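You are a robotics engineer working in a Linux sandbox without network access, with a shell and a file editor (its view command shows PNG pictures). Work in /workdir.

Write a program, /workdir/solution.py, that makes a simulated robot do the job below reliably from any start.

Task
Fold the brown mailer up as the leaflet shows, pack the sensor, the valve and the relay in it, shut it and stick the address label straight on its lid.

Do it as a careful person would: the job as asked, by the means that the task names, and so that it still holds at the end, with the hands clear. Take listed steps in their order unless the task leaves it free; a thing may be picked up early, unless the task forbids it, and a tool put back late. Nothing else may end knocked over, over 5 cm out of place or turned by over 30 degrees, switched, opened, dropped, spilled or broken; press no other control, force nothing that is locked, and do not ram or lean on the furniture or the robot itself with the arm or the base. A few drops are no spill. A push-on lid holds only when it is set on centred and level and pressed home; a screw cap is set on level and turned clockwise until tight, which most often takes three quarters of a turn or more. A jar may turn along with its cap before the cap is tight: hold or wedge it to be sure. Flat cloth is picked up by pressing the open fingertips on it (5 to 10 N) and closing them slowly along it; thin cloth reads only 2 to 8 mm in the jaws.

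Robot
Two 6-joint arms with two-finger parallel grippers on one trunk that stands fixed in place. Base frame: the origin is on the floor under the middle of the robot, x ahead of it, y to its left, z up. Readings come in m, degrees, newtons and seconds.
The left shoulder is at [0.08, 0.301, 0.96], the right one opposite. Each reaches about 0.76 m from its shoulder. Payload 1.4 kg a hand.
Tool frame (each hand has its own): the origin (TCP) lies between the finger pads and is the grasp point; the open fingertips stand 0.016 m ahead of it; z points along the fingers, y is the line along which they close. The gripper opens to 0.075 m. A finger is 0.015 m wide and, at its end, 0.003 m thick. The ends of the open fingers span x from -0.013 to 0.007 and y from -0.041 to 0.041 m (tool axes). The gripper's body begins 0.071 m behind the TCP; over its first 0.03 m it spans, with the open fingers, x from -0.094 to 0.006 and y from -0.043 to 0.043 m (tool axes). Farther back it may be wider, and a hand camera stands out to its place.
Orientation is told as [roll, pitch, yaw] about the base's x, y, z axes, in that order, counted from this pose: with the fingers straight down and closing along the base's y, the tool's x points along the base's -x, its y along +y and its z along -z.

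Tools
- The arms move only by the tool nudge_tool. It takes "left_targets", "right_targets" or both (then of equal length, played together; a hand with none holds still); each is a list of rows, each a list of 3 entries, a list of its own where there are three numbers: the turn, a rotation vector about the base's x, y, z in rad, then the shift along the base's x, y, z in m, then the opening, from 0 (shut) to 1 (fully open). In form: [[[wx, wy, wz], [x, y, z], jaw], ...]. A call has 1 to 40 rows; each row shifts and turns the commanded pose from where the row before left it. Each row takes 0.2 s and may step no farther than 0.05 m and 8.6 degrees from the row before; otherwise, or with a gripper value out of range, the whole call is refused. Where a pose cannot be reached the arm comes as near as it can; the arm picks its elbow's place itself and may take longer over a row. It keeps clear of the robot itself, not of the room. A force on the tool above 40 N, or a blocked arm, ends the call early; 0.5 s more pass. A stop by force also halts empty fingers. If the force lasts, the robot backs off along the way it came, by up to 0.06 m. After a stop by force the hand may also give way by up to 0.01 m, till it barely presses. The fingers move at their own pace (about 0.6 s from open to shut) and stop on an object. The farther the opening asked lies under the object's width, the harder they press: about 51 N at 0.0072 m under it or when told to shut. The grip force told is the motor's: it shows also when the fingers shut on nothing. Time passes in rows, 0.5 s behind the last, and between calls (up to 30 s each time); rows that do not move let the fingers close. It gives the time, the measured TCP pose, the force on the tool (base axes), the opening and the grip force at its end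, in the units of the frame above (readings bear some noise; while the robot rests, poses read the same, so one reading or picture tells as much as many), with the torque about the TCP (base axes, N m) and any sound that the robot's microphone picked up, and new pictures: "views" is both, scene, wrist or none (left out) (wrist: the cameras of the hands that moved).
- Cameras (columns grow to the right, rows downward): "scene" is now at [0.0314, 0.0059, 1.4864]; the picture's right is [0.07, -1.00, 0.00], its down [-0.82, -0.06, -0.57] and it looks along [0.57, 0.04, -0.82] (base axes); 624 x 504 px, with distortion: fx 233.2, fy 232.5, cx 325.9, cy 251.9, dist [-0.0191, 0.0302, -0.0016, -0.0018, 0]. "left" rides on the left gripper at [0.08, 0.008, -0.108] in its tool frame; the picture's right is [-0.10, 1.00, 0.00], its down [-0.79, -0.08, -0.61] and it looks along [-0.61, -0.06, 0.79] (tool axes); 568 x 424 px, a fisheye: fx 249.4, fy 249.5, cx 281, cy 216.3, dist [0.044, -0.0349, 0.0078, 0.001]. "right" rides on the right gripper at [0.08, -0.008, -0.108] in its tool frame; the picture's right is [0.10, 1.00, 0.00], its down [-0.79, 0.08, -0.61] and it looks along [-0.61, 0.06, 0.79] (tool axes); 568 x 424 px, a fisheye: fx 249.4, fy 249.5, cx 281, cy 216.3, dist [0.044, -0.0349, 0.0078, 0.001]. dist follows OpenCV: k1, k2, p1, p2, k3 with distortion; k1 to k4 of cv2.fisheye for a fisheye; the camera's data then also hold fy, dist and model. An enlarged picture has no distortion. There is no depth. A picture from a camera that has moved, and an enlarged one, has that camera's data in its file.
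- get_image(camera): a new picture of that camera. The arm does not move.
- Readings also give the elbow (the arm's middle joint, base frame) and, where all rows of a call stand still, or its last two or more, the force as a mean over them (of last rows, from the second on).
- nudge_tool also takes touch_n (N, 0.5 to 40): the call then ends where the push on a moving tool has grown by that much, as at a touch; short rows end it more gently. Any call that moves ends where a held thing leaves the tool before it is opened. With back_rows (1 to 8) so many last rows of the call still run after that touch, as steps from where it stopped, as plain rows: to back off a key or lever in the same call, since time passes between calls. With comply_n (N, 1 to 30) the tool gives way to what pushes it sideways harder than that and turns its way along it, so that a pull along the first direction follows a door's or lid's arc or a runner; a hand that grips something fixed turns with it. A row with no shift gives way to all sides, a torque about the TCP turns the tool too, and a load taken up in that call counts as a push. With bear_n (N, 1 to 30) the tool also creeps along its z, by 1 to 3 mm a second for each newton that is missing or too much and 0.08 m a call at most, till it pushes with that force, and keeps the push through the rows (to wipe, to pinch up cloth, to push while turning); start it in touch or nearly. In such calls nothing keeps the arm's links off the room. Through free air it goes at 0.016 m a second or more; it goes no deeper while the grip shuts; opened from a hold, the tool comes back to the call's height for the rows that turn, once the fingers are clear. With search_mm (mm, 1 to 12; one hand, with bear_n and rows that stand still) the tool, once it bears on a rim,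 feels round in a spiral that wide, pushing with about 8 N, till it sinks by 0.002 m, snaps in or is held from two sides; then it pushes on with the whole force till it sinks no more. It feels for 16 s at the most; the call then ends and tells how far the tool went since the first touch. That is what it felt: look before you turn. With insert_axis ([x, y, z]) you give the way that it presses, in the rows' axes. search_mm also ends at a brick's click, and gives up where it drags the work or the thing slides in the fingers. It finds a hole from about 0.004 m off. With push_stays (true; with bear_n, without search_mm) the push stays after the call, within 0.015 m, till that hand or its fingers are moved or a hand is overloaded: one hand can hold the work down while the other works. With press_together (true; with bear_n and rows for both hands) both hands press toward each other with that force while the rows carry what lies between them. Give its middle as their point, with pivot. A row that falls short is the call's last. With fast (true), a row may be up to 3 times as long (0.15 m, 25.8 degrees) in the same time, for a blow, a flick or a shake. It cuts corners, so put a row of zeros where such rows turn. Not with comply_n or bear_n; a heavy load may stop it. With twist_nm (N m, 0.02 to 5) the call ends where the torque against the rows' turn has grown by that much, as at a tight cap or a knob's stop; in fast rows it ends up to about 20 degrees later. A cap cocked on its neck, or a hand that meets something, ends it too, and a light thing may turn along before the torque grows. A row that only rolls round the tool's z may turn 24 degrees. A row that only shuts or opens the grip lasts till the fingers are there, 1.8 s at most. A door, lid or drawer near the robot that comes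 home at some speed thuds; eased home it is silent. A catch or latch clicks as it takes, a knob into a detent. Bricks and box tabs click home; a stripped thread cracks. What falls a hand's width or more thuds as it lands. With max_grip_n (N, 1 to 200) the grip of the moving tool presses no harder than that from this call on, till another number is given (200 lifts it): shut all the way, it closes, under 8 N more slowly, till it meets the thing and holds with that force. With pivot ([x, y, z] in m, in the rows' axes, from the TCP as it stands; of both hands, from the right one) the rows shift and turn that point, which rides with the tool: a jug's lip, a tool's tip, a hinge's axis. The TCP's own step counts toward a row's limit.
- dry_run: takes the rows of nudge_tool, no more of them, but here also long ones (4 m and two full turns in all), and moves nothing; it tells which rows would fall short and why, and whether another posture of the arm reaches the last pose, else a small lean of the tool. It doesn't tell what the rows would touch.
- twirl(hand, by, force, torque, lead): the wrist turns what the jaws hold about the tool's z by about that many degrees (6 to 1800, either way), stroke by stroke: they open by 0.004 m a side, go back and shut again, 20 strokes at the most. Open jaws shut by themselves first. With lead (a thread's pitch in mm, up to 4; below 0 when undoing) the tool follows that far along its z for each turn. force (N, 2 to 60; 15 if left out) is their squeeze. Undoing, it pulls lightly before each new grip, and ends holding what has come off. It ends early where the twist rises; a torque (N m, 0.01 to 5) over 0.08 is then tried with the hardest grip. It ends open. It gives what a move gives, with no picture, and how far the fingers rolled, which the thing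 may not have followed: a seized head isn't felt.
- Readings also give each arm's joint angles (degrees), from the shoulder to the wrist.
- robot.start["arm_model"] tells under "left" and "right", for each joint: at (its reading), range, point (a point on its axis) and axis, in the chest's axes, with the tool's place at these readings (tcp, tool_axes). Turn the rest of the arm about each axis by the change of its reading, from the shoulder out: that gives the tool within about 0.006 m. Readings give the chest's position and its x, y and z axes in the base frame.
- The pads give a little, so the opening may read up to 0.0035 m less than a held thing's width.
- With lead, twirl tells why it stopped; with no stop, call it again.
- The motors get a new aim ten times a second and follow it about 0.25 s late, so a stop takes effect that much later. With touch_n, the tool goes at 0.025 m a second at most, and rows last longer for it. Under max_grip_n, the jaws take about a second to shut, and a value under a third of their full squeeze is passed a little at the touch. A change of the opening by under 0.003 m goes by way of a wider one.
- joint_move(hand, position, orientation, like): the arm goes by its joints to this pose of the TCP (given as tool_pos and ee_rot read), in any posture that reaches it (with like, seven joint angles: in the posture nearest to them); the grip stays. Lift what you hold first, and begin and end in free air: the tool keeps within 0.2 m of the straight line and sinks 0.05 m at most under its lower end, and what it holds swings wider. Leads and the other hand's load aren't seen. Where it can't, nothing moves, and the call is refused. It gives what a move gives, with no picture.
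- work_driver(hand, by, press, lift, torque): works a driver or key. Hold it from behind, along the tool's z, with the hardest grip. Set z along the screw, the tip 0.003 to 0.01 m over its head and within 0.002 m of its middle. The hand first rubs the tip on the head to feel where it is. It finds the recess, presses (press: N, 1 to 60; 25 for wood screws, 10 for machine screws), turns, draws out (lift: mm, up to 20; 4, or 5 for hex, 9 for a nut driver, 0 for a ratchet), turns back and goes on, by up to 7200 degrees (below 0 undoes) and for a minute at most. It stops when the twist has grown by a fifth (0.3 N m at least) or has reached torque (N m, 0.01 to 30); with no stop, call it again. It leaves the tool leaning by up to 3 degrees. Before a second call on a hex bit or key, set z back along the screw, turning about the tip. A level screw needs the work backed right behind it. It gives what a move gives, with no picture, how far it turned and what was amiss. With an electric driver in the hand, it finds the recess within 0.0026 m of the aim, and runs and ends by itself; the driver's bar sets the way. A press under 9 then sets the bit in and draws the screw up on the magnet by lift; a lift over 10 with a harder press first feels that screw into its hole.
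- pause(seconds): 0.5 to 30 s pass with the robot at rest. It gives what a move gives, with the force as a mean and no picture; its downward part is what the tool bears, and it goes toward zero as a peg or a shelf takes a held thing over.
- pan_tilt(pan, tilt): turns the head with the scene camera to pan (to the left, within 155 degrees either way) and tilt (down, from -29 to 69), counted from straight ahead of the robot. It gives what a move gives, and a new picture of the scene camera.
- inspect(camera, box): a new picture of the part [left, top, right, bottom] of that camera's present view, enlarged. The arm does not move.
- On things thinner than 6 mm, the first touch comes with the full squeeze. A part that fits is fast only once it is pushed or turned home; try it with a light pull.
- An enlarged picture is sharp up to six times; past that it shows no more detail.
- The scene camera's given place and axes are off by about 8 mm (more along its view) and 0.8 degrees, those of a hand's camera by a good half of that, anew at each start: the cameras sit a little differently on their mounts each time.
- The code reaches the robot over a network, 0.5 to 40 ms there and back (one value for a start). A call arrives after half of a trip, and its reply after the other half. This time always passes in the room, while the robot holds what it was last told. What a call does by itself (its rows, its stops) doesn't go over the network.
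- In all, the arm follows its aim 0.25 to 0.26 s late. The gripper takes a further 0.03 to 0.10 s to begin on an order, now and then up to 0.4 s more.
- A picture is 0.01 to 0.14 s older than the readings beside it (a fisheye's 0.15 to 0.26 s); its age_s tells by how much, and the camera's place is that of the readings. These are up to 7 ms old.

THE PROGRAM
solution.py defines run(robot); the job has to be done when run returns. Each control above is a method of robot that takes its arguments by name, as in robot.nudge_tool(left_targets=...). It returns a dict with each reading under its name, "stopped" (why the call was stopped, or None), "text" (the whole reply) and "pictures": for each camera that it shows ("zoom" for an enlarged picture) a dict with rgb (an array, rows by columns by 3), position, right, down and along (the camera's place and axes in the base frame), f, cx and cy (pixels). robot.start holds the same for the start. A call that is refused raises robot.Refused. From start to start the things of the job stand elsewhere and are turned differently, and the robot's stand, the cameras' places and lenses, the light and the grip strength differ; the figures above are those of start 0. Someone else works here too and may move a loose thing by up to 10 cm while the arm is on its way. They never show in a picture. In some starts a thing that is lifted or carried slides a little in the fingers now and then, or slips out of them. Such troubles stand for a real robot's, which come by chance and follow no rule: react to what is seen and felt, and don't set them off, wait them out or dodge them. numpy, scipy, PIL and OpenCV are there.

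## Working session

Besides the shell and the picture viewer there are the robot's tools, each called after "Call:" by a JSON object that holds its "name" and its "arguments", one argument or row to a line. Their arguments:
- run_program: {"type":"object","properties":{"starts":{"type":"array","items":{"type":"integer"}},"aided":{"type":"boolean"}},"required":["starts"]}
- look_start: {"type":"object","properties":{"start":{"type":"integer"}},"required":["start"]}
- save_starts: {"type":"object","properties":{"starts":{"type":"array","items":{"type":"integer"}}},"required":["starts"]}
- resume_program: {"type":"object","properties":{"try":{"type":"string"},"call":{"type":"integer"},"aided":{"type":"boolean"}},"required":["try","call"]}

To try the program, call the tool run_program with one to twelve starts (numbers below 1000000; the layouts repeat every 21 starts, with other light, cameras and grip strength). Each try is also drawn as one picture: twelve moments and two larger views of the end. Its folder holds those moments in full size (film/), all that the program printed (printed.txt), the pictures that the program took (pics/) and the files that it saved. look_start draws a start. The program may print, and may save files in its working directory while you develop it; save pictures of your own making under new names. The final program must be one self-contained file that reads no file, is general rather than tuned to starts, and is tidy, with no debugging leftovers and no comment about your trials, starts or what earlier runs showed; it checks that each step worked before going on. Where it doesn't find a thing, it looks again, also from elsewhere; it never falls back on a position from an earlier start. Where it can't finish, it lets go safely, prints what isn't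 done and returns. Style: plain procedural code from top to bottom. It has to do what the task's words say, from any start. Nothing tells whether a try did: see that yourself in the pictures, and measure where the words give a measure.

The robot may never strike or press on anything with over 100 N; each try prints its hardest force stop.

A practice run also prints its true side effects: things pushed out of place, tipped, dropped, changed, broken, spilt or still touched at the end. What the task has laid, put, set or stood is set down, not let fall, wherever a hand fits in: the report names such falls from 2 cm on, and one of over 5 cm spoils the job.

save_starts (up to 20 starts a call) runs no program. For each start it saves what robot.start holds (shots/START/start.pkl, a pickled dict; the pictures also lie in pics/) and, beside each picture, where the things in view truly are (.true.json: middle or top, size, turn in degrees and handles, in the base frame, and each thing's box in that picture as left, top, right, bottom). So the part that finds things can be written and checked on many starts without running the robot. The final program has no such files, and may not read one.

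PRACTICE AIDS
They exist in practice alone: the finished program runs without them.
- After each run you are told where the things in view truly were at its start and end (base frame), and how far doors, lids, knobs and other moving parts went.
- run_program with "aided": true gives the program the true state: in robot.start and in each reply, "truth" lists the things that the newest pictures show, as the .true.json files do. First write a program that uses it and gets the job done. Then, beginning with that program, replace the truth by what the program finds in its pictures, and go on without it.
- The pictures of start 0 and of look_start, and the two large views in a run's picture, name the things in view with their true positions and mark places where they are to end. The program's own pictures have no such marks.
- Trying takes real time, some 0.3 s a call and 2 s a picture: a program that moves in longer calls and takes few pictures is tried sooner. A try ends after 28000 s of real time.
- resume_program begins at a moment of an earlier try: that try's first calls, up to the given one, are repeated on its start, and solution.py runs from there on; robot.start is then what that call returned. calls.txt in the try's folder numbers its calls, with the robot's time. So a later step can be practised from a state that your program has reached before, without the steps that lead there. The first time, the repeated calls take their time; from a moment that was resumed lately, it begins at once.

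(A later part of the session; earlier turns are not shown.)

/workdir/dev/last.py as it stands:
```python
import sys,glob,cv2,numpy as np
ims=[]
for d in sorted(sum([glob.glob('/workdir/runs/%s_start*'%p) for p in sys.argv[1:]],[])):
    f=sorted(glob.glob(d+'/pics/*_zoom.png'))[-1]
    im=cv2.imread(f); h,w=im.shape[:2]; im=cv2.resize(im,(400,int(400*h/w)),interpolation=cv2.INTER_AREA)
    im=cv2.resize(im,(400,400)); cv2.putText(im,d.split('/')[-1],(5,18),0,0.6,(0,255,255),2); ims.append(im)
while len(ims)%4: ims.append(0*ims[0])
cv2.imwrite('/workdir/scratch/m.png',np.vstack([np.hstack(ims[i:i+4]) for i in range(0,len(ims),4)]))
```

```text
truly, at the start (base frame, m): brown mailer middle [0.328, 0.038, 0.741], turned -60.0 degrees; sensor middle [0.407, 0.38, 0.748], turned 40.0 degrees; brown mailer inside top [0.332, 0.04, 0.743], turned -60.0 degrees; valve middle [0.319, 0.337, 0.749], turned -57.0 degrees; relay middle [0.505, 0.307, 0.75], turned -98.0 degrees; address label middle [0.465, -0.396, 0.815], turned -53.0 degrees; brown mailer left back ear middle [0.349, 0.183, 0.741], turned to 0.0 degrees (shut 90.0, open 0.0); brown mailer left lid wing middle [0.433, 0.22, 0.741], turned to 0.0 degrees (shut 90.0, open 0.0); brown mailer left inner wall middle [0.23, 0.209, 0.741], turned to 0.0 degrees (shut 90.0, open 0.0); brown mailer left wall top middle [0.248, 0.178, 0.741], turned to -0.0 degrees (shut 90.0, open 0.0); brown mailer front wall middle [0.249, -0.008, 0.741], turned to 0.0 degrees (shut 90.0, open 0.0); brown mailer right front ear middle [0.308, -0.108, 0.741], turned to -0.0 degrees (shut 90.0, open 0.0); brown mailer left outer wall middle [0.266, 0.147, 0.741], turned to -0.0 degrees (shut 90.0, open 0.0); brown mailer right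 outer wall middle [0.391, -0.072, 0.741], turned to -0.0 degrees (shut 90.0, open 0.0); brown mailer right wall top middle [0.409, -0.103, 0.741], turned to 0.0 degrees (shut 90.0, open 0.0); brown mailer left front ear middle [0.192, 0.094, 0.741], turned to -0.0 degrees (shut 90.0, open 0.0)
truly, at the end (base frame, m): brown mailer middle [0.403, -0.025, 0.741], turned -84.0 degrees; address label middle [0.405, -0.041, 0.806], turned -82.0 degrees; label feeder middle [0.495, -0.373, 0.777], turned -53.0 degrees; brown mailer right front ear middle [0.378, -0.118, 0.774], turned to 89.5 degrees (shut 90.0, open 0.0); brown mailer right wall top middle [0.413, -0.114, 0.807], turned to 88.1 degrees (shut 90.0, open 0.0); brown mailer left wall top middle [0.393, 0.065, 0.807], turned to 86.9 degrees (shut 90.0, open 0.0); brown mailer right outer wall middle [0.413, -0.118, 0.774], turned to 89.6 degrees (shut 90.0, open 0.0); brown mailer left front ear middle [0.359, 0.061, 0.774], turned to 89.5 degrees (shut 90.0, open 0.0); brown mailer right inner wall middle [0.412, -0.111, 0.775], turned to 91.3 degrees (shut 90.0, open 0.0); brown mailer left outer wall middle [0.393, 0.068, 0.774], turned to 89.6 degrees (shut 90.0, open 0.0); brown mailer right lid wing middle [0.416, -0.105, 0.78], turned to 91.0 degrees (shut 90.0, open 0.0); brown mailer left inner wall middle [0.393, 0.061, 0.775], turned to 92.5 degrees (shut 90.0, open 0.0); brown mailer left lid wing middle [0.397, 0.058, 0.78], turned to 89.2 degrees (shut 90.0, open 0.0); brown mailer front wall middle [0.342, -0.031, 0.774], turned to 86.5 degrees (shut 90.0, open 0.0); brown mailer tuck flap middle [0.348, -0.031, 0.773], turned to 85.5 degrees (shut 90.0, open 0.0); brown mailer lid middle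 [0.406, -0.024, 0.804], turned to 93.8 degrees (shut 90.0, open 0.0)
truly, parts that move: brown mailer left back ear turns from 90 (shut) to 0 (open) degrees: 0 at the start, 0 to 172 on the way, 89.5 at the end; brown mailer left lid wing turns from 90 (shut) to 0 (open) degrees: 0 at the start, 0 to 172 on the way, 89.2 at the end; brown mailer left inner wall turns from 90 (shut) to 0 (open) degrees: 0 at the start, 0 to 112.5 on the way, 92.5 at the end; brown mailer left wall top turns from 90 (shut) to 0 (open) degrees: -0 at the start, -0 to 91.1 on the way, 86.9 at the end; brown mailer front wall turns from 90 (shut) to 0 (open) degrees: 0 at the start, 0 to 161.4 on the way, 86.5 at the end; brown mailer right front ear turns from 90 (shut) to 0 (open) degrees: -0 at the start, -77.7 to 172 on the way, 89.5 at the end; brown mailer left outer wall turns from 90 (shut) to 0 (open) degrees: -0 at the start, -0 to 90.4 on the way, 89.6 at the end; brown mailer right outer wall turns from 90 (shut) to 0 (open) degrees: -0 at the start, -0.1 to 90.4 on the way, 89.6 at the end
The label lies 2 mm and 1.5 degrees off its place.
The mailer is folded, packed, shut and labelled.

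start 288: the program ran to its end; ended at 968 s after 518 calls; force stops 0; side effects: none; picture: runs/080_start288/film.png
truly, at the start (base frame, m): brown mailer middle [0.411, -0.156, 0.741], turned -68.0 degrees; sensor middle [0.393, 0.136, 0.748], turned 171.0 degrees; brown mailer inside top [0.414, -0.154, 0.743], turned -68.0 degrees; valve middle [0.575, 0.208, 0.749], turned 137.0 degrees; relay middle [0.764, 0.19, 0.75], turned 121.0 degrees; address label middle [0.589, -0.462, 0.815], turned -63.0 degrees; brown mailer front wall middle [0.326, -0.189, 0.741], turned to 0.0 degrees (shut 90.0, open 0.0); brown mailer right front ear middle [0.369, -0.297, 0.741], turned to -0.0 degrees (shut 90.0, open 0.0); brown mailer left front ear middle [0.284, -0.081, 0.741], turned to -0.0 degrees (shut 90.0, open 0.0); brown mailer right outer wall middle [0.457, -0.273, 0.741], turned to -0.0 degrees (shut 90.0, open 0.0); brown mailer right wall top middle [0.47, -0.306, 0.741], turned to 0.0 degrees (shut 90.0, open 0.0); brown mailer left outer wall middle [0.364, -0.038, 0.741], turned to -0.0 degrees (shut 90.0, open 0.0); brown mailer back wall middle [0.496, -0.122, 0.741], turned to -0.0 degrees (shut 90.0, open 0.0); brown mailer right inner wall middle [0.483, -0.339, 0.741], turned to 0.0 degrees (shut 90.0, open 0.0); brown mailer left wall top middle [0.351, -0.005, 0.741], turned to 0.0 degrees (shut 90.0, open 0.0); brown mailer right back ear middle [0.537, -0.231, 0.741], turned to 0.0 degrees (shut 90.0, open 0.0)
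truly, at the end (base frame, m): brown mailer middle [0.411, -0.022, 0.741], turned -90.0 degrees; address label middle [0.417, -0.043, 0.806], turned -91.0 degrees; brown mailer right wall top middle [0.41, -0.113, 0.807], turned to 88.5 degrees (shut 90.0, open 0.0); brown mailer right front ear middle [0.375, -0.112, 0.775], turned to 89.5 degrees (shut 90.0, open 0.0); brown mailer right outer wall middle [0.41, -0.116, 0.774], turned to 89.5 degrees (shut 90.0, open 0.0); brown mailer right inner wall middle [0.41, -0.109, 0.775], turned to 90.9 degrees (shut 90.0, open 0.0); brown mailer right lid wing middle [0.419, -0.104, 0.78], turned to 91.8 degrees (shut 90.0, open 0.0); brown mailer right back ear middle [0.446, -0.113, 0.775], turned to 89.5 degrees (shut 90.0, open 0.0); brown mailer left wall top middle [0.412, 0.068, 0.807], turned to 88.2 degrees (shut 90.0, open 0.0); brown mailer left front ear middle [0.376, 0.068, 0.775], turned to 89.5 degrees (shut 90.0, open 0.0); label feeder middle [0.623, -0.444, 0.777], turned -63.0 degrees; brown mailer left outer wall middle [0.412, 0.071, 0.774], turned to 89.5 degrees (shut 90.0, open 0.0); brown mailer left inner wall middle [0.412, 0.064, 0.775], turned to 91.1 degrees (shut 90.0, open 0.0); brown mailer left lid wing middle [0.42, 0.06, 0.78], turned to 90.1 degrees (shut 90.0, open 0.0); brown mailer left back ear middle [0.448, 0.067, 0.775], turned to 89.5 degrees (shut 90.0, open 0.0); brown mailer front wall middle [0.349, -0.022, 0.774], turned to 85.3 degrees (shut 90.0, open 0.0)
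truly, parts that move: brown mailer front wall turns from 90 (shut) to 0 (open) degrees: 0 at the start, 0 to 161.7 on the way, 85.3 at the end; brown mailer right front ear turns from 90 (shut) to 0 (open) degrees: -0 at the start, -78.9 to 172 on the way, 89.5 at the end; brown mailer left front ear turns from 90 (shut) to 0 (open) degrees: -0 at the start, -78.9 to 172 on the way, 89.5 at the end; brown mailer right outer wall turns from 90 (shut) to 0 (open) degrees: -0 at the start, -0 to 90.4 on the way, 89.5 at the end; brown mailer right wall top turns from 90 (shut) to 0 (open) degrees: 0 at the start, 0 to 90.9 on the way, 88.5 at the end; brown mailer left outer wall turns from 90 (shut) to 0 (open) degrees: -0 at the start, -0 to 90.4 on the way, 89.5 at the end; brown mailer back wall turns from 90 (shut) to 0 (open) degrees: -0 at the start, -0.2 to 91.2 on the way, 84.3 at the end; brown mailer right inner wall turns from 90 (shut) to 0 (open) degrees: 0 at the start, 0 to 107.8 on the way, 90.9 at the end
The label lies 3 mm and 0.4 degrees off its place.
The mailer is folded, packed, shut and labelled.

start 273: the program ran to its end; ended at 866 s after 441 calls; force stops 0; side effects: none; picture: runs/080_start273/film.png
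truly, at the start (base frame, m): brown mailer middle [0.409, 0.076, 0.741], turned -54.0 degrees; sensor middle [0.376, 0.499, 0.748], turned 24.0 degrees; brown mailer inside top [0.413, 0.078, 0.743], turned -54.0 degrees; valve middle [0.571, 0.357, 0.749], turned 37.0 degrees; relay middle [0.295, 0.419, 0.75], turned 100.0 degrees; address label middle [0.511, -0.193, 0.815], turned -111.0 degrees; brown mailer front wall middle [0.336, 0.022, 0.741], turned to 0.0 degrees (shut 90.0, open 0.0); brown mailer left inner wall middle [0.293, 0.235, 0.741], turned to 0.0 degrees (shut 90.0, open 0.0); brown mailer left front ear middle [0.268, 0.116, 0.741], turned to -0.0 degrees (shut 90.0, open 0.0); brown mailer right front ear middle [0.405, -0.071, 0.741], turned to -0.0 degrees (shut 90.0, open 0.0); brown mailer left wall top middle [0.314, 0.207, 0.741], turned to 0.0 degrees (shut 90.0, open 0.0); brown mailer left outer wall middle [0.335, 0.178, 0.741], turned to -0.0 degrees (shut 90.0, open 0.0); brown mailer left back ear middle [0.413, 0.223, 0.741], turned to 0.0 degrees (shut 90.0, open 0.0); brown mailer right outer wall middle [0.484, -0.026, 0.741], turned to -0.0 degrees (shut 90.0, open 0.0); brown mailer left lid wing middle [0.493, 0.269, 0.741], turned to 0.0 degrees (shut 90.0, open 0.0); brown mailer right wall top middle [0.505, -0.054, 0.741], turned to 0.0 degrees (shut 90.0, open 0.0)
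truly, at the end (base frame, m): brown mailer middle [0.419, 0.007, 0.741], turned -87.0 degrees; address label middle [0.425, 0.0, 0.806], turned -86.0 degrees; brown mailer left wall top middle [0.414, 0.097, 0.807], turned to 86.7 degrees (shut 90.0, open 0.0); brown mailer left front ear middle [0.379, 0.095, 0.775], turned to 89.5 degrees (shut 90.0, open 0.0); brown mailer left outer wall middle [0.414, 0.1, 0.774], turned to 89.5 degrees (shut 90.0, open 0.0); brown mailer left inner wall middle [0.414, 0.093, 0.775], turned to 92.7 degrees (shut 90.0, open 0.0); brown mailer left lid wing middle [0.423, 0.089, 0.78], turned to 90.5 degrees (shut 90.0, open 0.0); brown mailer left back ear middle [0.45, 0.099, 0.775], turned to 89.5 degrees (shut 90.0, open 0.0); brown mailer right front ear middle [0.389, -0.085, 0.775], turned to 89.5 degrees (shut 90.0, open 0.0); brown mailer right wall top middle [0.424, -0.084, 0.807], turned to 86.9 degrees (shut 90.0, open 0.0); label feeder middle [0.547, -0.206, 0.777], turned -111.0 degrees; brown mailer right outer wall middle [0.425, -0.087, 0.774], turned to 89.5 degrees (shut 90.0, open 0.0); brown mailer right inner wall middle [0.424, -0.08, 0.775], turned to 92.4 degrees (shut 90.0, open 0.0); brown mailer right lid wing middle [0.432, -0.074, 0.78], turned to 91.6 degrees (shut 90.0, open 0.0); brown mailer right back ear middle [0.46, -0.081, 0.775], turned to 89.5 degrees (shut 90.0, open 0.0); brown mailer front wall middle [0.358, 0.003, 0.774], turned to 85.7 degrees (shut 90.0, open 0.0)
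truly, parts that move: brown mailer front wall turns from 90 (shut) to 0 (open) degrees: 0 at the start, 0 to 161.5 on the way, 85.7 at the end; brown mailer left inner wall turns from 90 (shut) to 0 (open) degrees: 0 at the start, 0 to 112 on the way, 92.7 at the end; brown mailer left front ear turns from 90 (shut) to 0 (open) degrees: -0 at the start, -78.1 to 172 on the way, 89.5 at the end; brown mailer right front ear turns from 90 (shut) to 0 (open) degrees: -0 at the start, -78.1 to 172 on the way, 89.5 at the end; brown mailer left wall top turns from 90 (shut) to 0 (open) degrees: 0 at the start, 0 to 89.9 on the way, 86.7 at the end; brown mailer left outer wall turns from 90 (shut) to 0 (open) degrees: -0 at the start, -0 to 90.4 on the way, 89.5 at the end; brown mailer left back ear turns from 90 (shut) to 0 (open) degrees: 0 at the start, 0 to 172 on the way, 89.5 at the end; brown mailer right outer wall turns from 90 (shut) to 0 (open) degrees: -0 at the start, -0 to 90.5 on the way, 89.5 at the end
The label lies 11 mm and 1.2 degrees off its place.
The mailer is folded, packed, shut and labelled.

start 289: the program ran to its end; ended at 899 s after 479 calls; force stops 1, the hardest at 40 N; side effects: none; picture: runs/080_start289/film.png
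truly, at the start (base frame, m): brown mailer middle [0.309, 0.081, 0.741], turned -77.0 degrees; sensor middle [0.476, 0.338, 0.748], turned -85.0 degrees; brown mailer inside top [0.313, 0.082, 0.743], turned -77.0 degrees; valve middle [0.293, 0.368, 0.749], turned 66.0 degrees; relay middle [0.398, 0.353, 0.75], turned -64.0 degrees; address label middle [0.533, -0.23, 0.815], turned -115.0 degrees; brown mailer right front ear middle [0.249, -0.053, 0.741], turned to -0.0 degrees (shut 90.0, open 0.0); brown mailer right outer wall middle [0.339, -0.042, 0.741], turned to -0.0 degrees (shut 90.0, open 0.0); brown mailer front wall middle [0.221, 0.06, 0.741], turned to 0.0 degrees (shut 90.0, open 0.0); brown mailer right wall top middle [0.347, -0.076, 0.741], turned to 0.0 degrees (shut 90.0, open 0.0); brown mailer right inner wall middle [0.355, -0.111, 0.741], turned to 0.0 degrees (shut 90.0, open 0.0); brown mailer right back ear middle [0.424, -0.011, 0.741], turned to 0.0 degrees (shut 90.0, open 0.0); brown mailer back wall middle [0.398, 0.102, 0.741], turned to -0.0 degrees (shut 90.0, open 0.0); brown mailer left front ear middle [0.194, 0.173, 0.741], turned to -0.0 degrees (shut 90.0, open 0.0); brown mailer left outer wall middle [0.28, 0.204, 0.741], turned to -0.0 degrees (shut 90.0, open 0.0); brown mailer right lid wing middle [0.511, 0.02, 0.741], turned to 0.0 degrees (shut 90.0, open 0.0)
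truly, at the end (base frame, m): brown mailer middle [0.405, -0.002, 0.741], turned -93.0 degrees; address label middle [0.411, -0.012, 0.806], turned -93.0 degrees; brown mailer right wall top middle [0.4, -0.092, 0.807], turned to 87.9 degrees (shut 90.0, open 0.0); brown mailer left wall top middle [0.41, 0.088, 0.807], turned to 89.0 degrees (shut 90.0, open 0.0); brown mailer left front ear middle [0.374, 0.09, 0.775], turned to 89.5 degrees (shut 90.0, open 0.0); brown mailer right front ear middle [0.364, -0.09, 0.775], turned to 89.5 degrees (shut 90.0, open 0.0); brown mailer left outer wall middle [0.41, 0.092, 0.774], turned to 89.5 degrees (shut 90.0, open 0.0); brown mailer right outer wall middle [0.4, -0.095, 0.774], turned to 89.5 degrees (shut 90.0, open 0.0); label feeder middle [0.567, -0.246, 0.777], turned -115.0 degrees; brown mailer left inner wall middle [0.409, 0.085, 0.775], turned to 90.4 degrees (shut 90.0, open 0.0); brown mailer right inner wall middle [0.4, -0.088, 0.775], turned to 91.5 degrees (shut 90.0, open 0.0); brown mailer left lid wing middle [0.416, 0.08, 0.78], turned to 89.2 degrees (shut 90.0, open 0.0); brown mailer right lid wing middle [0.408, -0.083, 0.78], turned to 91.3 degrees (shut 90.0, open 0.0); brown mailer right back ear middle [0.435, -0.094, 0.775], turned to 89.5 degrees (shut 90.0, open 0.0); brown mailer left back ear middle [0.445, 0.086, 0.775], turned to 89.5 degrees (shut 90.0, open 0.0); brown mailer front wall middle [0.343, 0.002, 0.774], turned to 84.4 degrees (shut 90.0, open 0.0)
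truly, parts that move: brown mailer right front ear turns from 90 (shut) to 0 (open) degrees: -0 at the start, -78.9 to 172 on the way, 89.5 at the end; brown mailer right outer wall turns from 90 (shut) to 0 (open) degrees: -0 at the start, -0 to 90.4 on the way, 89.5 at the end; brown mailer front wall turns from 90 (shut) to 0 (open) degrees: 0 at the start, 0 to 161.8 on the way, 84.4 at the end; brown mailer right wall top turns from 90 (shut) to 0 (open) degrees: 0 at the start, 0 to 98.5 on the way, 87.9 at the end; brown mailer right inner wall turns from 90 (shut) to 0 (open) degrees: 0 at the start, 0 to 113.1 on the way, 91.5 at the end; brown mailer right back ear turns from 90 (shut) to 0 (open) degrees: 0 at the start, 0 to 172 on the way, 89.5 at the end; brown mailer back wall turns from 90 (shut) to 0 (open) degrees: -0 at the start, -0.1 to 91.2 on the way, 85.5 at the end; brown mailer left front ear turns from 90 (shut) to 0 (open) degrees: -0 at the start, -78.9 to 172 on the way, 89.5 at the end
The label lies 8 mm and 0.3 degrees off its place.
The mailer is folded, packed, shut and labelled.
```

```bash
cd /workdir && ls runs | tail -12; python3 dev/last.py 080
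```

```text
080_start273
080_start274
080_start276
080_start278
080_start279
080_start282
080_start283
080_start286
080_start287
080_start288
080_start289
080_start291
```

View /workdir/scratch/m.png

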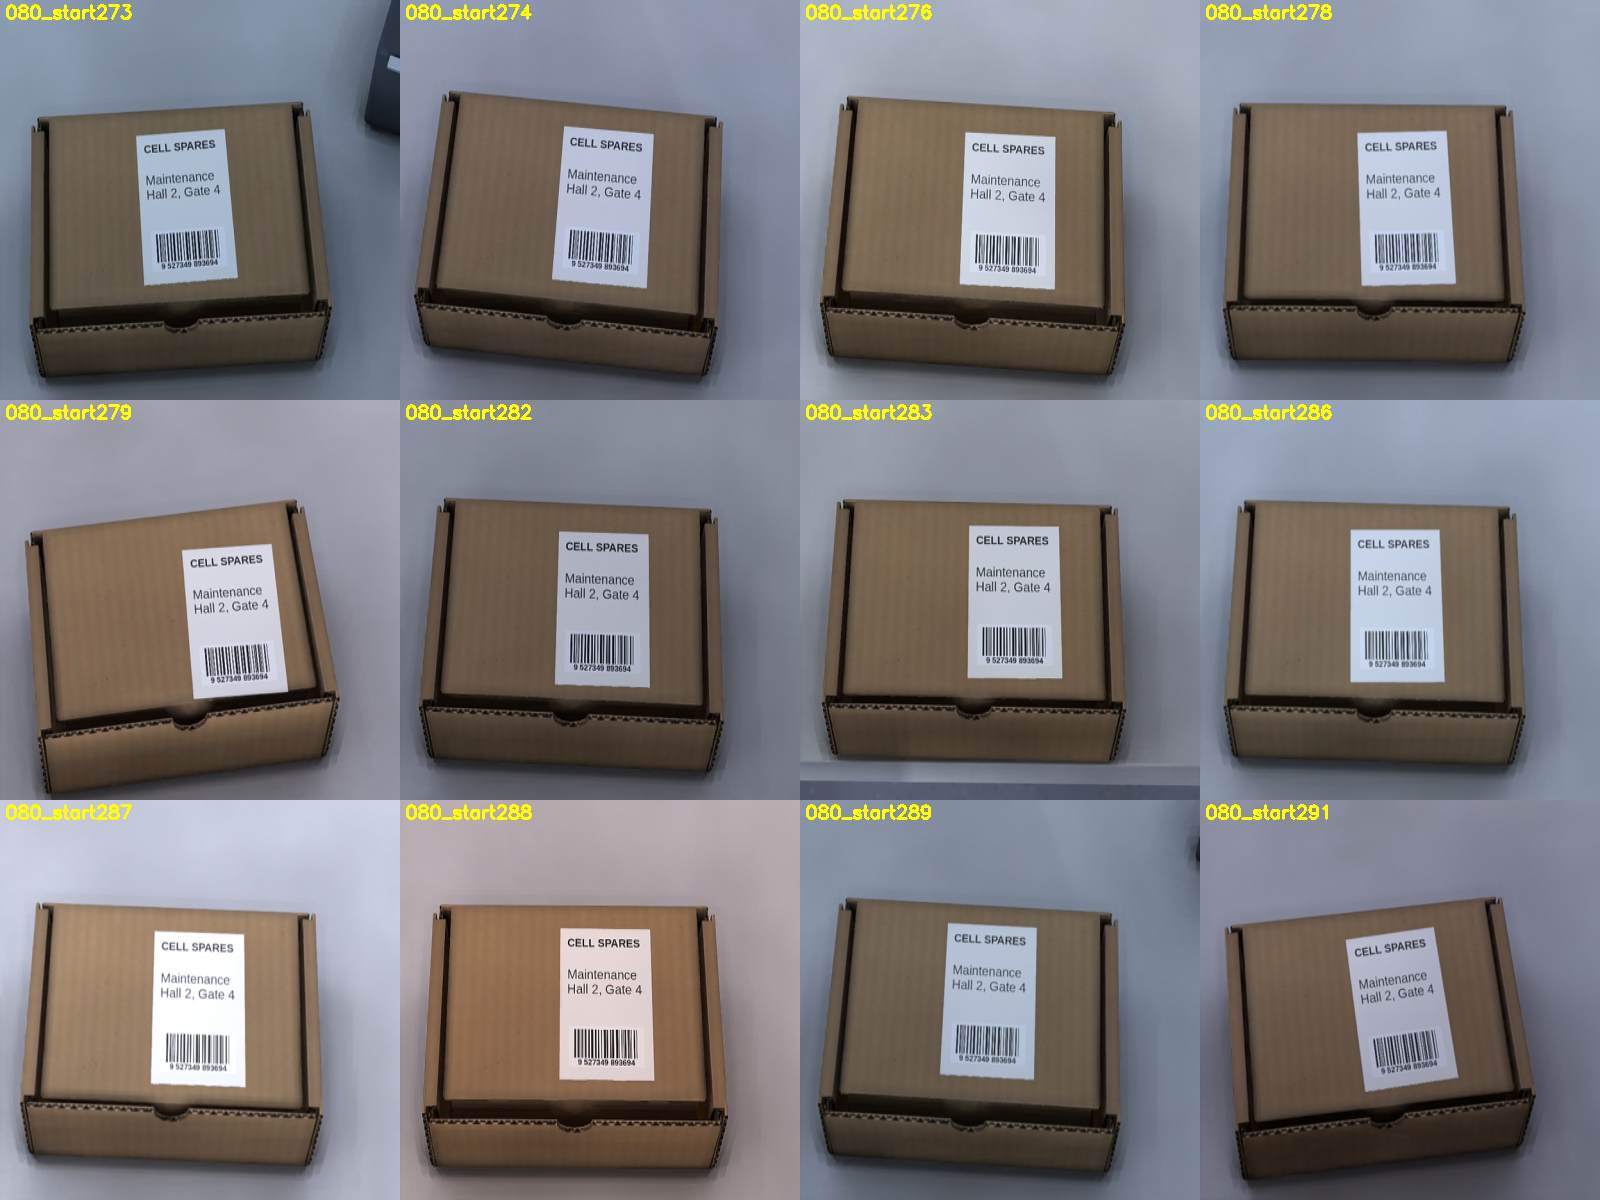

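```bash
cd /workdir && cat src/i_label.py; cat src/j_job.py
```

```text
# ---------------------------------------------------------------- the label
# Its own axes: the origin is its middle, x runs from its free end toward the feeder, z up.

FEEDER = 75.0  # its height
PINCH = 15  # how much of the label goes between the fingers
DROOP = 11  # how far its other end then hangs down
OVERHANG = 5  # how much farther than its length that end reaches, as the arm gives


def best_places(score, count):
    """The highest peaks of a stack of score maps, as (score, map, row, column)."""
    top, peaks = score.max(0), []
    for _ in range(count):
        i, j = np.unravel_index(top.argmax(), top.shape)
        peaks.append((top[i, j], score[:, i, j].argmax(), i, j))
        cv2.circle(top, (int(j), int(i)), 15, -9, -1)
    return peaks


def label_guesses(pic):
    """Places where a pale oblong lies on a dark block."""
    grey = from_above(pic, scene_camera(pic), pic['rgb'].astype(np.float32).mean(2), FEEDER)
    grey = np.clip(grey / np.median(grey[60:160, 130:330]), 0.5, 0.9)
    x, y = np.mgrid[-105:106:3, -105:106:3]
    yaws, score = range(-60, 61, 6), []
    for yaw in yaws:
        u, v = x * cos(yaw) + y * sin(yaw), abs(y * cos(yaw) - x * sin(yaw))
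        pale, dark = (abs(u) < 43) & (v < 28), (u > -10) & (u < 75) & (v < 54) & ((u > 49) | (v > 34))
        score.append(cv2.filter2D(grey, -1, pale / pale.sum() - dark / dark.sum()))
    guesses = [flat_pose(100 + 3 * i, -700 + 3 * j, yaws[k], TABLE + FEEDER) for s, k, i, j in best_places(np.array(score), 12) if s > 0.2]
    return [guess for guess in guesses if on_table(guess[:3, 3], 0)][:2]


def fit_label(pic, camera, guess, least, loose=0.1):
    """The pose of a label, where at least that share of its pale rim shows, or None; it lies loose mm off its plane."""
    t = np.linspace(-0.9, 0.9, 20)[:, None]
    sides = ((45 * X, 30 * Y), (-45 * X, 30 * Y), (30 * Y, 45 * X), (-30 * Y, 45 * X))
    rim, out = np.vstack([a + t * b for a, b in sides]), np.vstack([unit(a) + 0 * t for a, _ in sides])
    eye = (inv(guess) @ camera)[:3, 3]
    normal = out + Z * np.sum(out * (rim - eye), 1, keepdims=True) / eye[2]
    J = np.c_[normal, np.radians(np.cross(rim, normal))]
    grey = np.log(pic['rgb'].astype(np.float32).mean(2) + 10)
    v, spread = np.zeros(6), np.array([20, 20, loose, loose / 4, loose / 4, 20])
    for reach in (14, 9, 5, 3, 2, 2):
        steps = np.arange(-reach - 1, reach + 1.1, 0.25)
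        line = sample(grey, project(pic, at(inv(camera) @ guess @ twist(v), rim[:, None] + steps[:, None] * out[:, None])))
        fall = (line[:, :-8] - line[:, 8:]).clip(0) * (line[:, :-8] > np.percentile(line, 75) - 0.3)
        fall *= np.minimum.accumulate(line[:, ::-1] < line.max(1, keepdims=True) - 0.1, 1)[:, ::-1][:, 8:] + 0.5
        steps = steps[4:-4]
        weight = (fall - 0.6 * fall.max(1, keepdims=True)).clip(0) * (abs(steps - steps[fall.argmax(1), None]) < 2)
        offset, good = weight @ steps / (weight.sum(1) + 1e-9), fall.max(1) > 0.18
        step = np.zeros(6)
        for width in reach * np.array([1, 0.5, 0.33, 0.33]):
            trust = good / (1 + ((offset - J @ step) / width) ** 2) / (4 * width) ** 2
            step = np.linalg.solve(J.T @ (J * trust[:, None]) + np.diag(spread ** -2), J.T @ (trust * offset) - v / spread ** 2)
        v = v + step
    fitting = good & (abs(offset - J @ step) < 1.2)
    debug('label', (guess @ twist(v))[:3, 3], round(heading(guess @ twist(v)), 1), v, fitting.sum())
    return guess @ twist(v) if fitting.mean() > least else None


def find_label():
    travel(right=[aside('right')])
    for pan, tilt in ((0, 58), (-25, 55), (-40, 48)):
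        S['view'] = prepare(dict(call('pan_tilt', pan=pan, tilt=tilt)['pictures']['scene']))
        for guess in label_guesses(S['view']):
            pic = enlarged(guess[:3, 3], 130)
            label = fit_label(pic, scene_camera(pic), guess, 0.55)
            if label is not None:
                return label
    raise Failed('the label is not to be seen')


def by_label(label, grasp, pitch, **more):
    """The way of the right hand that pinches the label's free end, which is bent up by the pitch."""
    slant, sign = grasp
    return aim([0, 0, 0], [cos(slant), sin(slant), 0], sign * Z, frame=label @ shift(PINCH - 45, 0, 0) @ turn(Y, pitch), **more)


def on_the_lid():
    """The pose that the label is to have, as the leaflet shows it."""
    return S['box'] @ flat_pose(18, 65 * cos(fold('back')) - 1, 90, 68)


def best_pitch(label, grasp, liked, shifts):
    """How good a pinch is for the right arm, also when it is shifted, and its best pitch."""
    def merit(pitch):
        poses = [by_label(label @ shift(p), grasp, pitch)['pose'] for p in shifts]
        x, y, z = at(inv(S['box']) @ poses[0], HAND).T
        blocked = np.any((abs(x) < 110) & (abs(y) < 85) & (z < 85) & (np.linalg.norm(HAND, axis=1) > 50))
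        return 5 * min(8, *[leeway('right', pose, 165) for pose in poses]) - 100 * blocked - abs(pitch - liked) / 2

    return max((merit(pitch), pitch) for pitch in range(24, 55, 3))


def plan_pinch(label):
    """The grasp with which the label can be both taken and laid, and the pitch at either end."""
    plans = []
    for grasp in ((slant, sign) for sign in (1, -1) for slant in range(-25, 26, 5)):
        first = best_pitch(label, grasp, 24, ((0, 0, 0), (-40, 0, 75), (14, 0, 90)))
        last = best_pitch(on_the_lid(), grasp, 39, ((0, 0, 12), (-30, 0, 14), (20, 0, 70)))
        plans.append((first[0] + last[0] - abs(grasp[0]) / 2, grasp, first[1], last[1]))
    debug('pinch', max(plans))
    return max(plans)[1:]


def take_label():
    """Pinches the label's free end and peels it off the feeder."""
    label = find_label()
    grasp, pitch, later = plan_pinch(label)
    over = by_label(label @ shift(-40, 0, 75), grasp, pitch, jaw=48)
    travel(right=[parked('right'), over])
    seen = fit_label(picture('right'), hand_camera('right'), label, 0.45, 5)
    if seen is None:
        require(np.linalg.norm((find_label() - label)[:2, 3]) < 6, 'the label has moved')
        travel(right=[parked('right'), over])
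    else:
        label = flat_pose(*seen[:2, 3], heading(seen), seen[2, 3])
    w = by_label(label, grasp, pitch)
    approach('right', [backed(w, 45), backed(w, 25)])
    for short in (0, 6, 12):
        w = by_label(label @ shift(-short, 0, 0), grasp, pitch, jaw=48)
        move(step=8, right=[w])
        settle('right', close=2, tries=2)
        move(rest=2, right=[{**w, 'jaw': 0}])
        rep('right')
        if gap('right') < 1.3:
            break
        move(rest=2, right=[w])
    else:
        raise Failed('the fingers shut on the feeder')
    x, y, _ = at(inv(label) @ tool_pose('right'), TIP)
    move(step=6, right=[by_label(label @ shift(x, 0, z), grasp, pitch) for x, z in ((2, 15), (7, 32), (14, 50), (14, 90))])
    travel(right=[{**over, 'jaw': 0}])
    seen = fit_label(picture('right'), hand_camera('right'), label, 0.6, 5)
    require(seen is None or np.linalg.norm((seen - label)[:2, 3]) > 15, 'the label has stayed on the feeder')
    S['pinch'] = grasp, later, x + 45, y


def lay_label():
    """Sets the label's far edge on the lid, and lays the label down from there."""
    grasp, pitch, depth, across = S['pinch']
    free = 90 - depth
    look(moved=8, needed=False)
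    lid = on_the_lid() @ shift(-OVERHANG * X)

    def held(height, above=0):
        along = depth - PINCH + free - np.sqrt(free ** 2 - height ** 2)
        return by_label(lid @ shift(along, across, height + above), grasp, pitch)

    hanging = pitch + np.degrees(DROOP / free)
    touch = free * sin(hanging)
    travel(right=[held(touch, 45)])
    travel(left=[aim([-150, 60, 190], 0.8 * X - 0.1 * Y - Z, Y, jaw=OPEN)])
    approach('right', [shifted(held(touch, 42), [10, -8, 0]), held(touch, 23)])
    rep('right')
    if look('left', 3, needed=False) > 0.4:
        label = on_the_lid() @ shift(0, 0, 17) @ turn(Y, hanging, 45 * X)
        seen = fit_label(S['picture'], hand_camera('left'), label, 0.3, 4)
        debug('in hand', None if seen is None else S['box'][:3, :3].T @ (at(seen, 45 * X) - at(label, 45 * X)), (on_the_lid() - lid)[:3, 3], label_truth())
        if seen is not None:
            lid = lid @ shift(np.clip((at(label, 45 * X) - at(seen, 45 * X)) @ lid[:3, 0], -12, 12) * X)
            move(step=4, right=[held(touch, 23)])
    S['left']['local'] = np.zeros(6)
    last = held(12)
    move(step=4, right=[held(touch, 4)] + [held(height) for height in np.linspace(touch, 12, 5)])
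    S['pinch'] = None
    rep('right'); peek('laid', c=(0, 0, 68), half=130)
    hold = aim([24, 2, 0], [0, -sin(40), -cos(40)], X, [6, 0, 16], -8 * Z, on_the_lid(), jaw=0)
    travel(left=[shifted(idle(hold, 70), -40 * X, jaw=0), idle(hold, 15)])
    move(step=6, left=[idle(hold), hold])
    move(step=4, right=[{**last, 'jaw': 10}] * 2 + [shifted(last, -12 * Y)])
    move(step=5, right=[shifted(last, [0, -30, 2]), shifted(last, [10, -35, 50])])
    lift(30, left=0)


def label_on_lid():
    pic = enlarged(on_the_lid()[:3, 3], 130)
    return fit_label(pic, scene_camera(pic), on_the_lid(), 0.5)


def press_label():
    """Presses the label on with both fingertips, from its middle outward, and measures how it lies."""
    def tips(x, jaw, up=0, force=0):
        return aim([x, 0, 1 + up], 0.35 * X - Z, Y, force=-force * Z, frame=on_the_lid(), jaw=jaw)

    hold = on_rim('left')
    travel(left=[idle(hold, 30), idle(hold, 10)])
    move(step=8, left=[idle(hold), hold])
    travel(right=[tips(0, 20, 60), tips(0, 20, 10)])
    settle('right', close=1.5)
    spots = [(x, jaw) for jaw in (20, 50) for x in (0, 13, 26, 38, -13, -26, -38)]
    move(step=15, right=[tips(*spot, *dab) for spot in spots for dab in ((8, 0), (0, 0), (0, 7), (0, 0), (8, 0))])
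    lift(left=0, right=50)
    see_lid()
    label = label_on_lid()
    peek('end', c=(0, 0, 68), half=130); debug(label_truth())
    require(label is not None, 'the label is not to be seen on the lid')
    off = inv(on_the_lid()) @ label
    print('The label lies %.0f mm and %.1f degrees off its place.' % (np.linalg.norm(off[:2, 3]), abs(heading(off))))
    require(lid_angle() > SHUT, 'the lid has opened')


# ---------------------------------------------------------------- the job

def survey():
    travel(**{h: [aside(h)] for h in SIDE})
    calibrate(*find_mailer())
    S['view'] = picture('scene')
    look(moved=3, half=330)
    find_table()
    S['parts'] = {}
    find_parts(*PARTS)
    map_room(S['parts'].values())


def fold_back_ear(h):
    name = 'back_ear' + LETTER[h]
    for _ in range(4):
        if fold(name) < 75:
            crease_back_ear(h)
            check(**{name: 30})
    require(fold(name) >= 75, 'a back ear does not stay up')


def fold_front_wall():
    if fold('front') < 6:
        start_front_crease()
        check(front=4)
        require(fold('front') > 5, 'the front wall does not stay off the table')
    for _ in range(2):
        if fold('front') < 60 or see_front_wall() < 82:
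            crease_front()
            check(front=8, front_earL=15, front_earR=15)
            require(see_front_wall() > 30, 'the finger has missed the front wall')
    require(fold('front') > 72, 'the front wall does not stay up')


def fold_front_ears(*sides):
    for h in 2 * sides:
        if see_front_ear(h) < 85:
            crease_front_ear(h)
            check(front=3)
    require(min(map(see_front_ear, sides)) >= 82, 'a front ear does not stay in')


def first_hand():
    return 'right' if S['place'][1, 3] > 0 else 'left'


def raise_first_flap():
    h = first_hand()
    S['place'] = walls_pose(S['place'])
    if fold('outer' + LETTER[h]) <= 28:
        drag_box(S['place'], 1.3)
        crease_side(h)
        lift(**{h: OPEN, OTHER[h]: 36})
        check(**{'outer' + LETTER[h]: 18})
    require(fold('outer' + LETTER[h]) > 28, 'a side flap does not stay up')
    fold_front_ears(OTHER[h])


def fold_side(first):
    h = first_hand() if first else OTHER[first_hand()]
    if fold('top' + LETTER[h]) == 0:
        if first:
            hold = raise_back(OTHER[h])
        else:
            hold = crease_side(h)
            look(moved=5, unsure={'outer' + LETTER[h]: 18}, needed=False)
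            require(fold('outer' + LETTER[h]) > 28, 'a side flap does not stay up')
        S['clicks'] = 0
        roll_side(h, hold)
    check(10, back=4, lid=3)
    if S['clicks'] < 2 and not flap_shows(h):
        press_side(h)
        check(back=3, lid=3)
    require(not flap_shows(h), 'a side wall does not stay down')


def place_box():
    S['place'] = S['later']
    drag_box(S['place'])


def fold_wings():
    turn_wings()
    check(10, lid=4, wingL=15, wingR=15)
    require(min(fold('wingL'), fold('wingR')) > 35, 'a wing does not stay in')


def square_wings():
    for h in 2 * list(SIDE):
        if fold('wing' + LETTER[h]) < 83:
            flatten_wing(h)
            check(10, lid=4, wingL=12, wingR=12)
    require(min(fold('wingL'), fold('wingR')) >= 83, 'a wing does not stay square to the lid')


def fold_tuck():
    hold = hold_rim()
    turn_tuck(hold)
    tip_lid(hold)
    check(12, back=3, lid=6, tuck=6)
    require(fold('tuck') > 35, 'the tuck flap does not stay bent')


def shut_lid():
    if 38 < lid_angle() < 68:
        raise_lid(hold_rim())
        check(12, lid=10, tuck=10, wingL=12, wingR=12)
    for angle in (52, 58):
        if lid_angle() < 16:
            square_wings()
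            tip_lid(hold_rim(), angle)
            check(12, back=3, lid=6, tuck=6)
    require(lid_angle() > 12, 'the lid does not stay tipped')
    hold = hold_rim()
    if lid_angle() < 68:
        view_lid()
        tuck_in(hold)
    else:
        travel(left=[shifted(on_lid(lid_angle(), -10, 0, 66), [-20, 0, 60], jaw=66)])
    press_lid(hold)
    see_lid()
    require(lid_angle() > SHUT, 'the lid does not stay shut')


def stick_label():
    if not S['pinch'] and lid_angle() <= SHUT:
        shut_lid()
    if not S['pinch'] and label_on_lid() is None:
        take_label()
    if S['pinch']:
        lay_label()
    press_label()


# Each step: what it does, its function and arguments, and the folds that are unsure when it has failed.
STEPS = (('finding the things', survey, [], []),
         ('placing the blank', place_blank, [], []),
         ('the left back ear', fold_back_ear, ['left'], ['back_earL']),
         ('the front wall', fold_front_wall, [], ['front', 'front_earL', 'front_earR']),
         ('the right back ear', fold_back_ear, ['right'], ['back_earR']),
         ('the front ears', fold_front_ears, ['left', 'right'], []),
         ('the first side flap', raise_first_flap, [], ['outerL', 'outerR']),
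         ('the first side wall', fold_side, [True], ['back']),
         ('the second side wall', fold_side, [False], ['back']),
         ('placing the box', place_box, [], []),
         *[('packing the ' + name, pack, [name], []) for name in SLOTS],
         ('placing the packed box', place_box, [], []),
         ('the wings', fold_wings, [], ['lid', 'wingL', 'wingR']),
         ('squaring the wings', square_wings, [], ['wingL', 'wingR']),
         ('the tuck flap', fold_tuck, [], ['lid', 'tuck']),
         ('shutting the lid', shut_lid, [], []),
         ('the label', stick_label, [], []))


def withdraw():
    """Puts a carried part back, lets go of the card and parks the hands; the label stays between the fingers."""
    for h in SIDE:
        S[h].update(trim=np.zeros(6), local=np.zeros(6))
        S[h]['way'] = way(tool_pose(h))
    if S['carried'] and gap(S['carried'][0]) > 10:
        h, part, slant = S['carried']
        move(step=15, **{h: [shifted(S[h]['way'], max(0, 100 - where(h)[2]) * Z), gripping(part, slant, 90)]})
        lower(h, part, slant)
    ways = {}
    for h in SIDE:
        w = {**S[h]['way'], 'jaw': 0 if h == 'right' and S['pinch'] else min(gap(h) + 18, OPEN)}
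        up = np.clip(220 - where(h)[2], 0, 120)
        ways[h] = [w] * 3 + [backed(w, up / 4), shifted(backed(w, up / 4), [-up / 3 * SIDE[h], 0, up])]
    move(step=15, **ways)
    travel(**{h: [parked(h) | {'jaw': None}] for h in SIDE})


def look_anew(unsure):
    """Finds the mailer and its unsure folds again, and brings it back to its place."""
    if fold('lid') > 15 and not unsure:
        choose(dict(lid=10, tuck=10), *[dict(lid=lid + 90 - fold('back'), tuck=tuck) for lid, tuck in ((18, 55), (52, 55), (90, 85))])
        see_lid()
    elif 'back' in unsure and fold('topL') + fold('topR') == 0:
        park()
        choose(dict(floor=8, back=15), dict(floor=0), dict(floor=22, back=22))
    elif S['place'] is not None:
        check(15, **dict.fromkeys(unsure, 35))
        if apart(S['box'], S['place']) > 45 and fold('front') > 70:
            drag_box(S['place'])
        elif apart(S['box'], S['place']) > 45 and S['folds']:
            slide_to(station(S['place']), 1)


def attempt(step, arguments, unsure):
    """Does a step, four times at the most; tells whether it worked."""
    for again in (False, True, True, True):
        try:
            if again:
                withdraw()
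                look_anew(unsure)
            step(*arguments)
            return True
        except Exception as trouble:
            debug(traceback.format_exc())
            print('Trouble:', trouble)
    return False
```

```bash
cd /workdir && ls runs/080_start279/pics/*.png | tail -45 | xargs -n1 basename | tr '\n' ' '; echo; grep -n "get_image\|inspect\|pan_tilt" runs/080_start279/calls.txt | tail -45 | cut -c1-110; cat dev/pp.py
```

```text
572_left.png 574_left.png 576_zoom.png 577_zoom.png 580_zoom.png 581_zoom.png 582_zoom.png 586_left.png 588_left.png 590_zoom.png 591_zoom.png 593_scene.png 594_zoom.png 595_zoom.png 598_right.png 607_right.png 610_zoom.png 611_zoom.png 612_zoom.png 616_left.png 618_left.png 620_zoom.png 621_zoom.png 623_scene.png 624_zoom.png 625_zoom.png 628_right.png 636_right.png 639_zoom.png 640_zoom.png 641_zoom.png 645_left.png 647_left.png 649_zoom.png 650_zoom.png 652_scene.png 653_zoom.png 656_right.png 665_right.png 666_zoom.png 672_left.png 694_left.png 696_left.png 698_zoom.png 699_zoom.png 
516:516 1012.5 s get_image
518:518 1013.6 s get_image
520:520 1018.9 s inspect
521:521 1019.4 s inspect
524:524 1022.1 s inspect
525:525 1022.6 s inspect
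526:526 1022.9 s inspect
530:530 1030.8 s get_image
532:532 1031.9 s get_image
534:534 1037.2 s inspect
535:535 1037.5 s inspect
537:537 1039.9 s pan_tilt
538:538 1040.1 s inspect
539:539 1040.2 s inspect
542:542 1046.5 s get_image
551:551 1060.2 s get_image
554:554 1066.3 s inspect
555:555 1066.6 s inspect
556:556 1066.9 s inspect
560:560 1073.9 s get_image
562:562 1075.0 s get_image
564:564 1080.1 s inspect
565:565 1080.3 s inspect
567:567 1082.9 s pan_tilt
568:568 1083.0 s inspect
569:569 1083.1 s inspect
572:572 1089.8 s get_image
580:580 1103.0 s get_image
583:583 1109.3 s inspect
584:584 1109.5 s inspect
585:585 1109.7 s inspect
589:589 1116.7 s get_image
591:591 1117.8 s get_image
593:593 1122.7 s inspect
594:594 1122.8 s inspect
596:596 1125.2 s pan_tilt
597:597 1125.4 s inspect
600:600 1132.4 s get_image
609:609 1146.3 s get_image
610:610 1146.3 s inspect
616:616 1155.9 s get_image
637:637 1223.6 s get_image
639:639 1224.7 s get_image
641:641 1228.8 s inspect
642:642 1229.0 s inspect
"pp.py run cols width n n n : montage of a run's own pictures"
import cv2,numpy as np,glob,sys
run,cols,w=sys.argv[1],int(sys.argv[2]),int(sys.argv[3]); I=[]
for n in sys.argv[4:]:
    f=glob.glob(f'/workdir/runs/{run}/pics/{int(n):03d}_*.png')[0]
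    i=cv2.imread(f); i=np.clip(i*(225/np.percentile(i,90)),0,255).astype('u1'); i=cv2.resize(i,(w,int(w*.78)),interpolation=cv2.INTER_AREA); cv2.putText(i,n,(5,20),0,0.6,(0,0,255),2); I.append(i)
I+=[I[0]*0]*(-len(I)%cols); cv2.imwrite('/workdir/scratch/m.png',np.vstack([np.hstack(I[i:i+cols]) for i in range(0,len(I),cols)]))
```

```bash
cd /workdir && ls runs/080_start279/pics/*.png | tail -64 | head -24| xargs -n1 basename | tr '\n' ' '; sed -n 455,500p runs/080_start279/calls.txt | cut -c1-140
```

```text
409_left.png 425_zoom.png 426_zoom.png 439_zoom.png 454_zoom.png 469_zoom.png 489_zoom.png 497_left.png 499_left.png 522_left.png 524_left.png 526_zoom.png 527_zoom.png 529_scene.png 530_zoom.png 533_right.png 542_right.png 543_zoom.png 549_left.png 572_left.png 574_left.png 576_zoom.png 577_zoom.png 580_zoom.png 455 878.8 s nudge_tool
456 880.0 s nudge_tool
457 880.9 s nudge_tool
458 882.0 s nudge_tool
459 883.4 s nudge_tool
460 884.6 s nudge_tool
461 885.6 s nudge_tool
462 889.2 s nudge_tool
463 891.1 s nudge_tool
464 894.1 s nudge_tool
465 896.8 s nudge_tool
466 898.8 s nudge_tool
467 899.8 s pause
468 899.9 s get_image
469 901.0 s pause
470 901.0 s get_image
471 906.4 s nudge_tool
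472 906.4 s inspect
473 907.0 s inspect
474 908.6 s nudge_tool
475 909.6 s pan_tilt
476 909.8 s inspect
477 916.4 s nudge_tool
478 917.4 s pause
479 917.4 s get_image
480 920.2 s nudge_tool
481 922.1 s nudge_tool
482 923.5 s nudge_tool
483 924.4 s nudge_tool
484 926.0 s nudge_tool
485 930.0 s nudge_tool
486 931.1 s nudge_tool
487 932.1 s pause
488 932.2 s get_image
489 932.2 s inspect
490 937.2 s nudge_tool
491 940.8 s nudge_tool
492 942.3 s nudge_tool
493 944.1 s nudge_tool
494 945.1 s pause
495 945.1 s get_image
496 950.0 s nudge_tool
497 952.8 s nudge_tool
498 954.7 s nudge_tool
499 956.5 s nudge_tool
500 959.8 s nudge_tool
```

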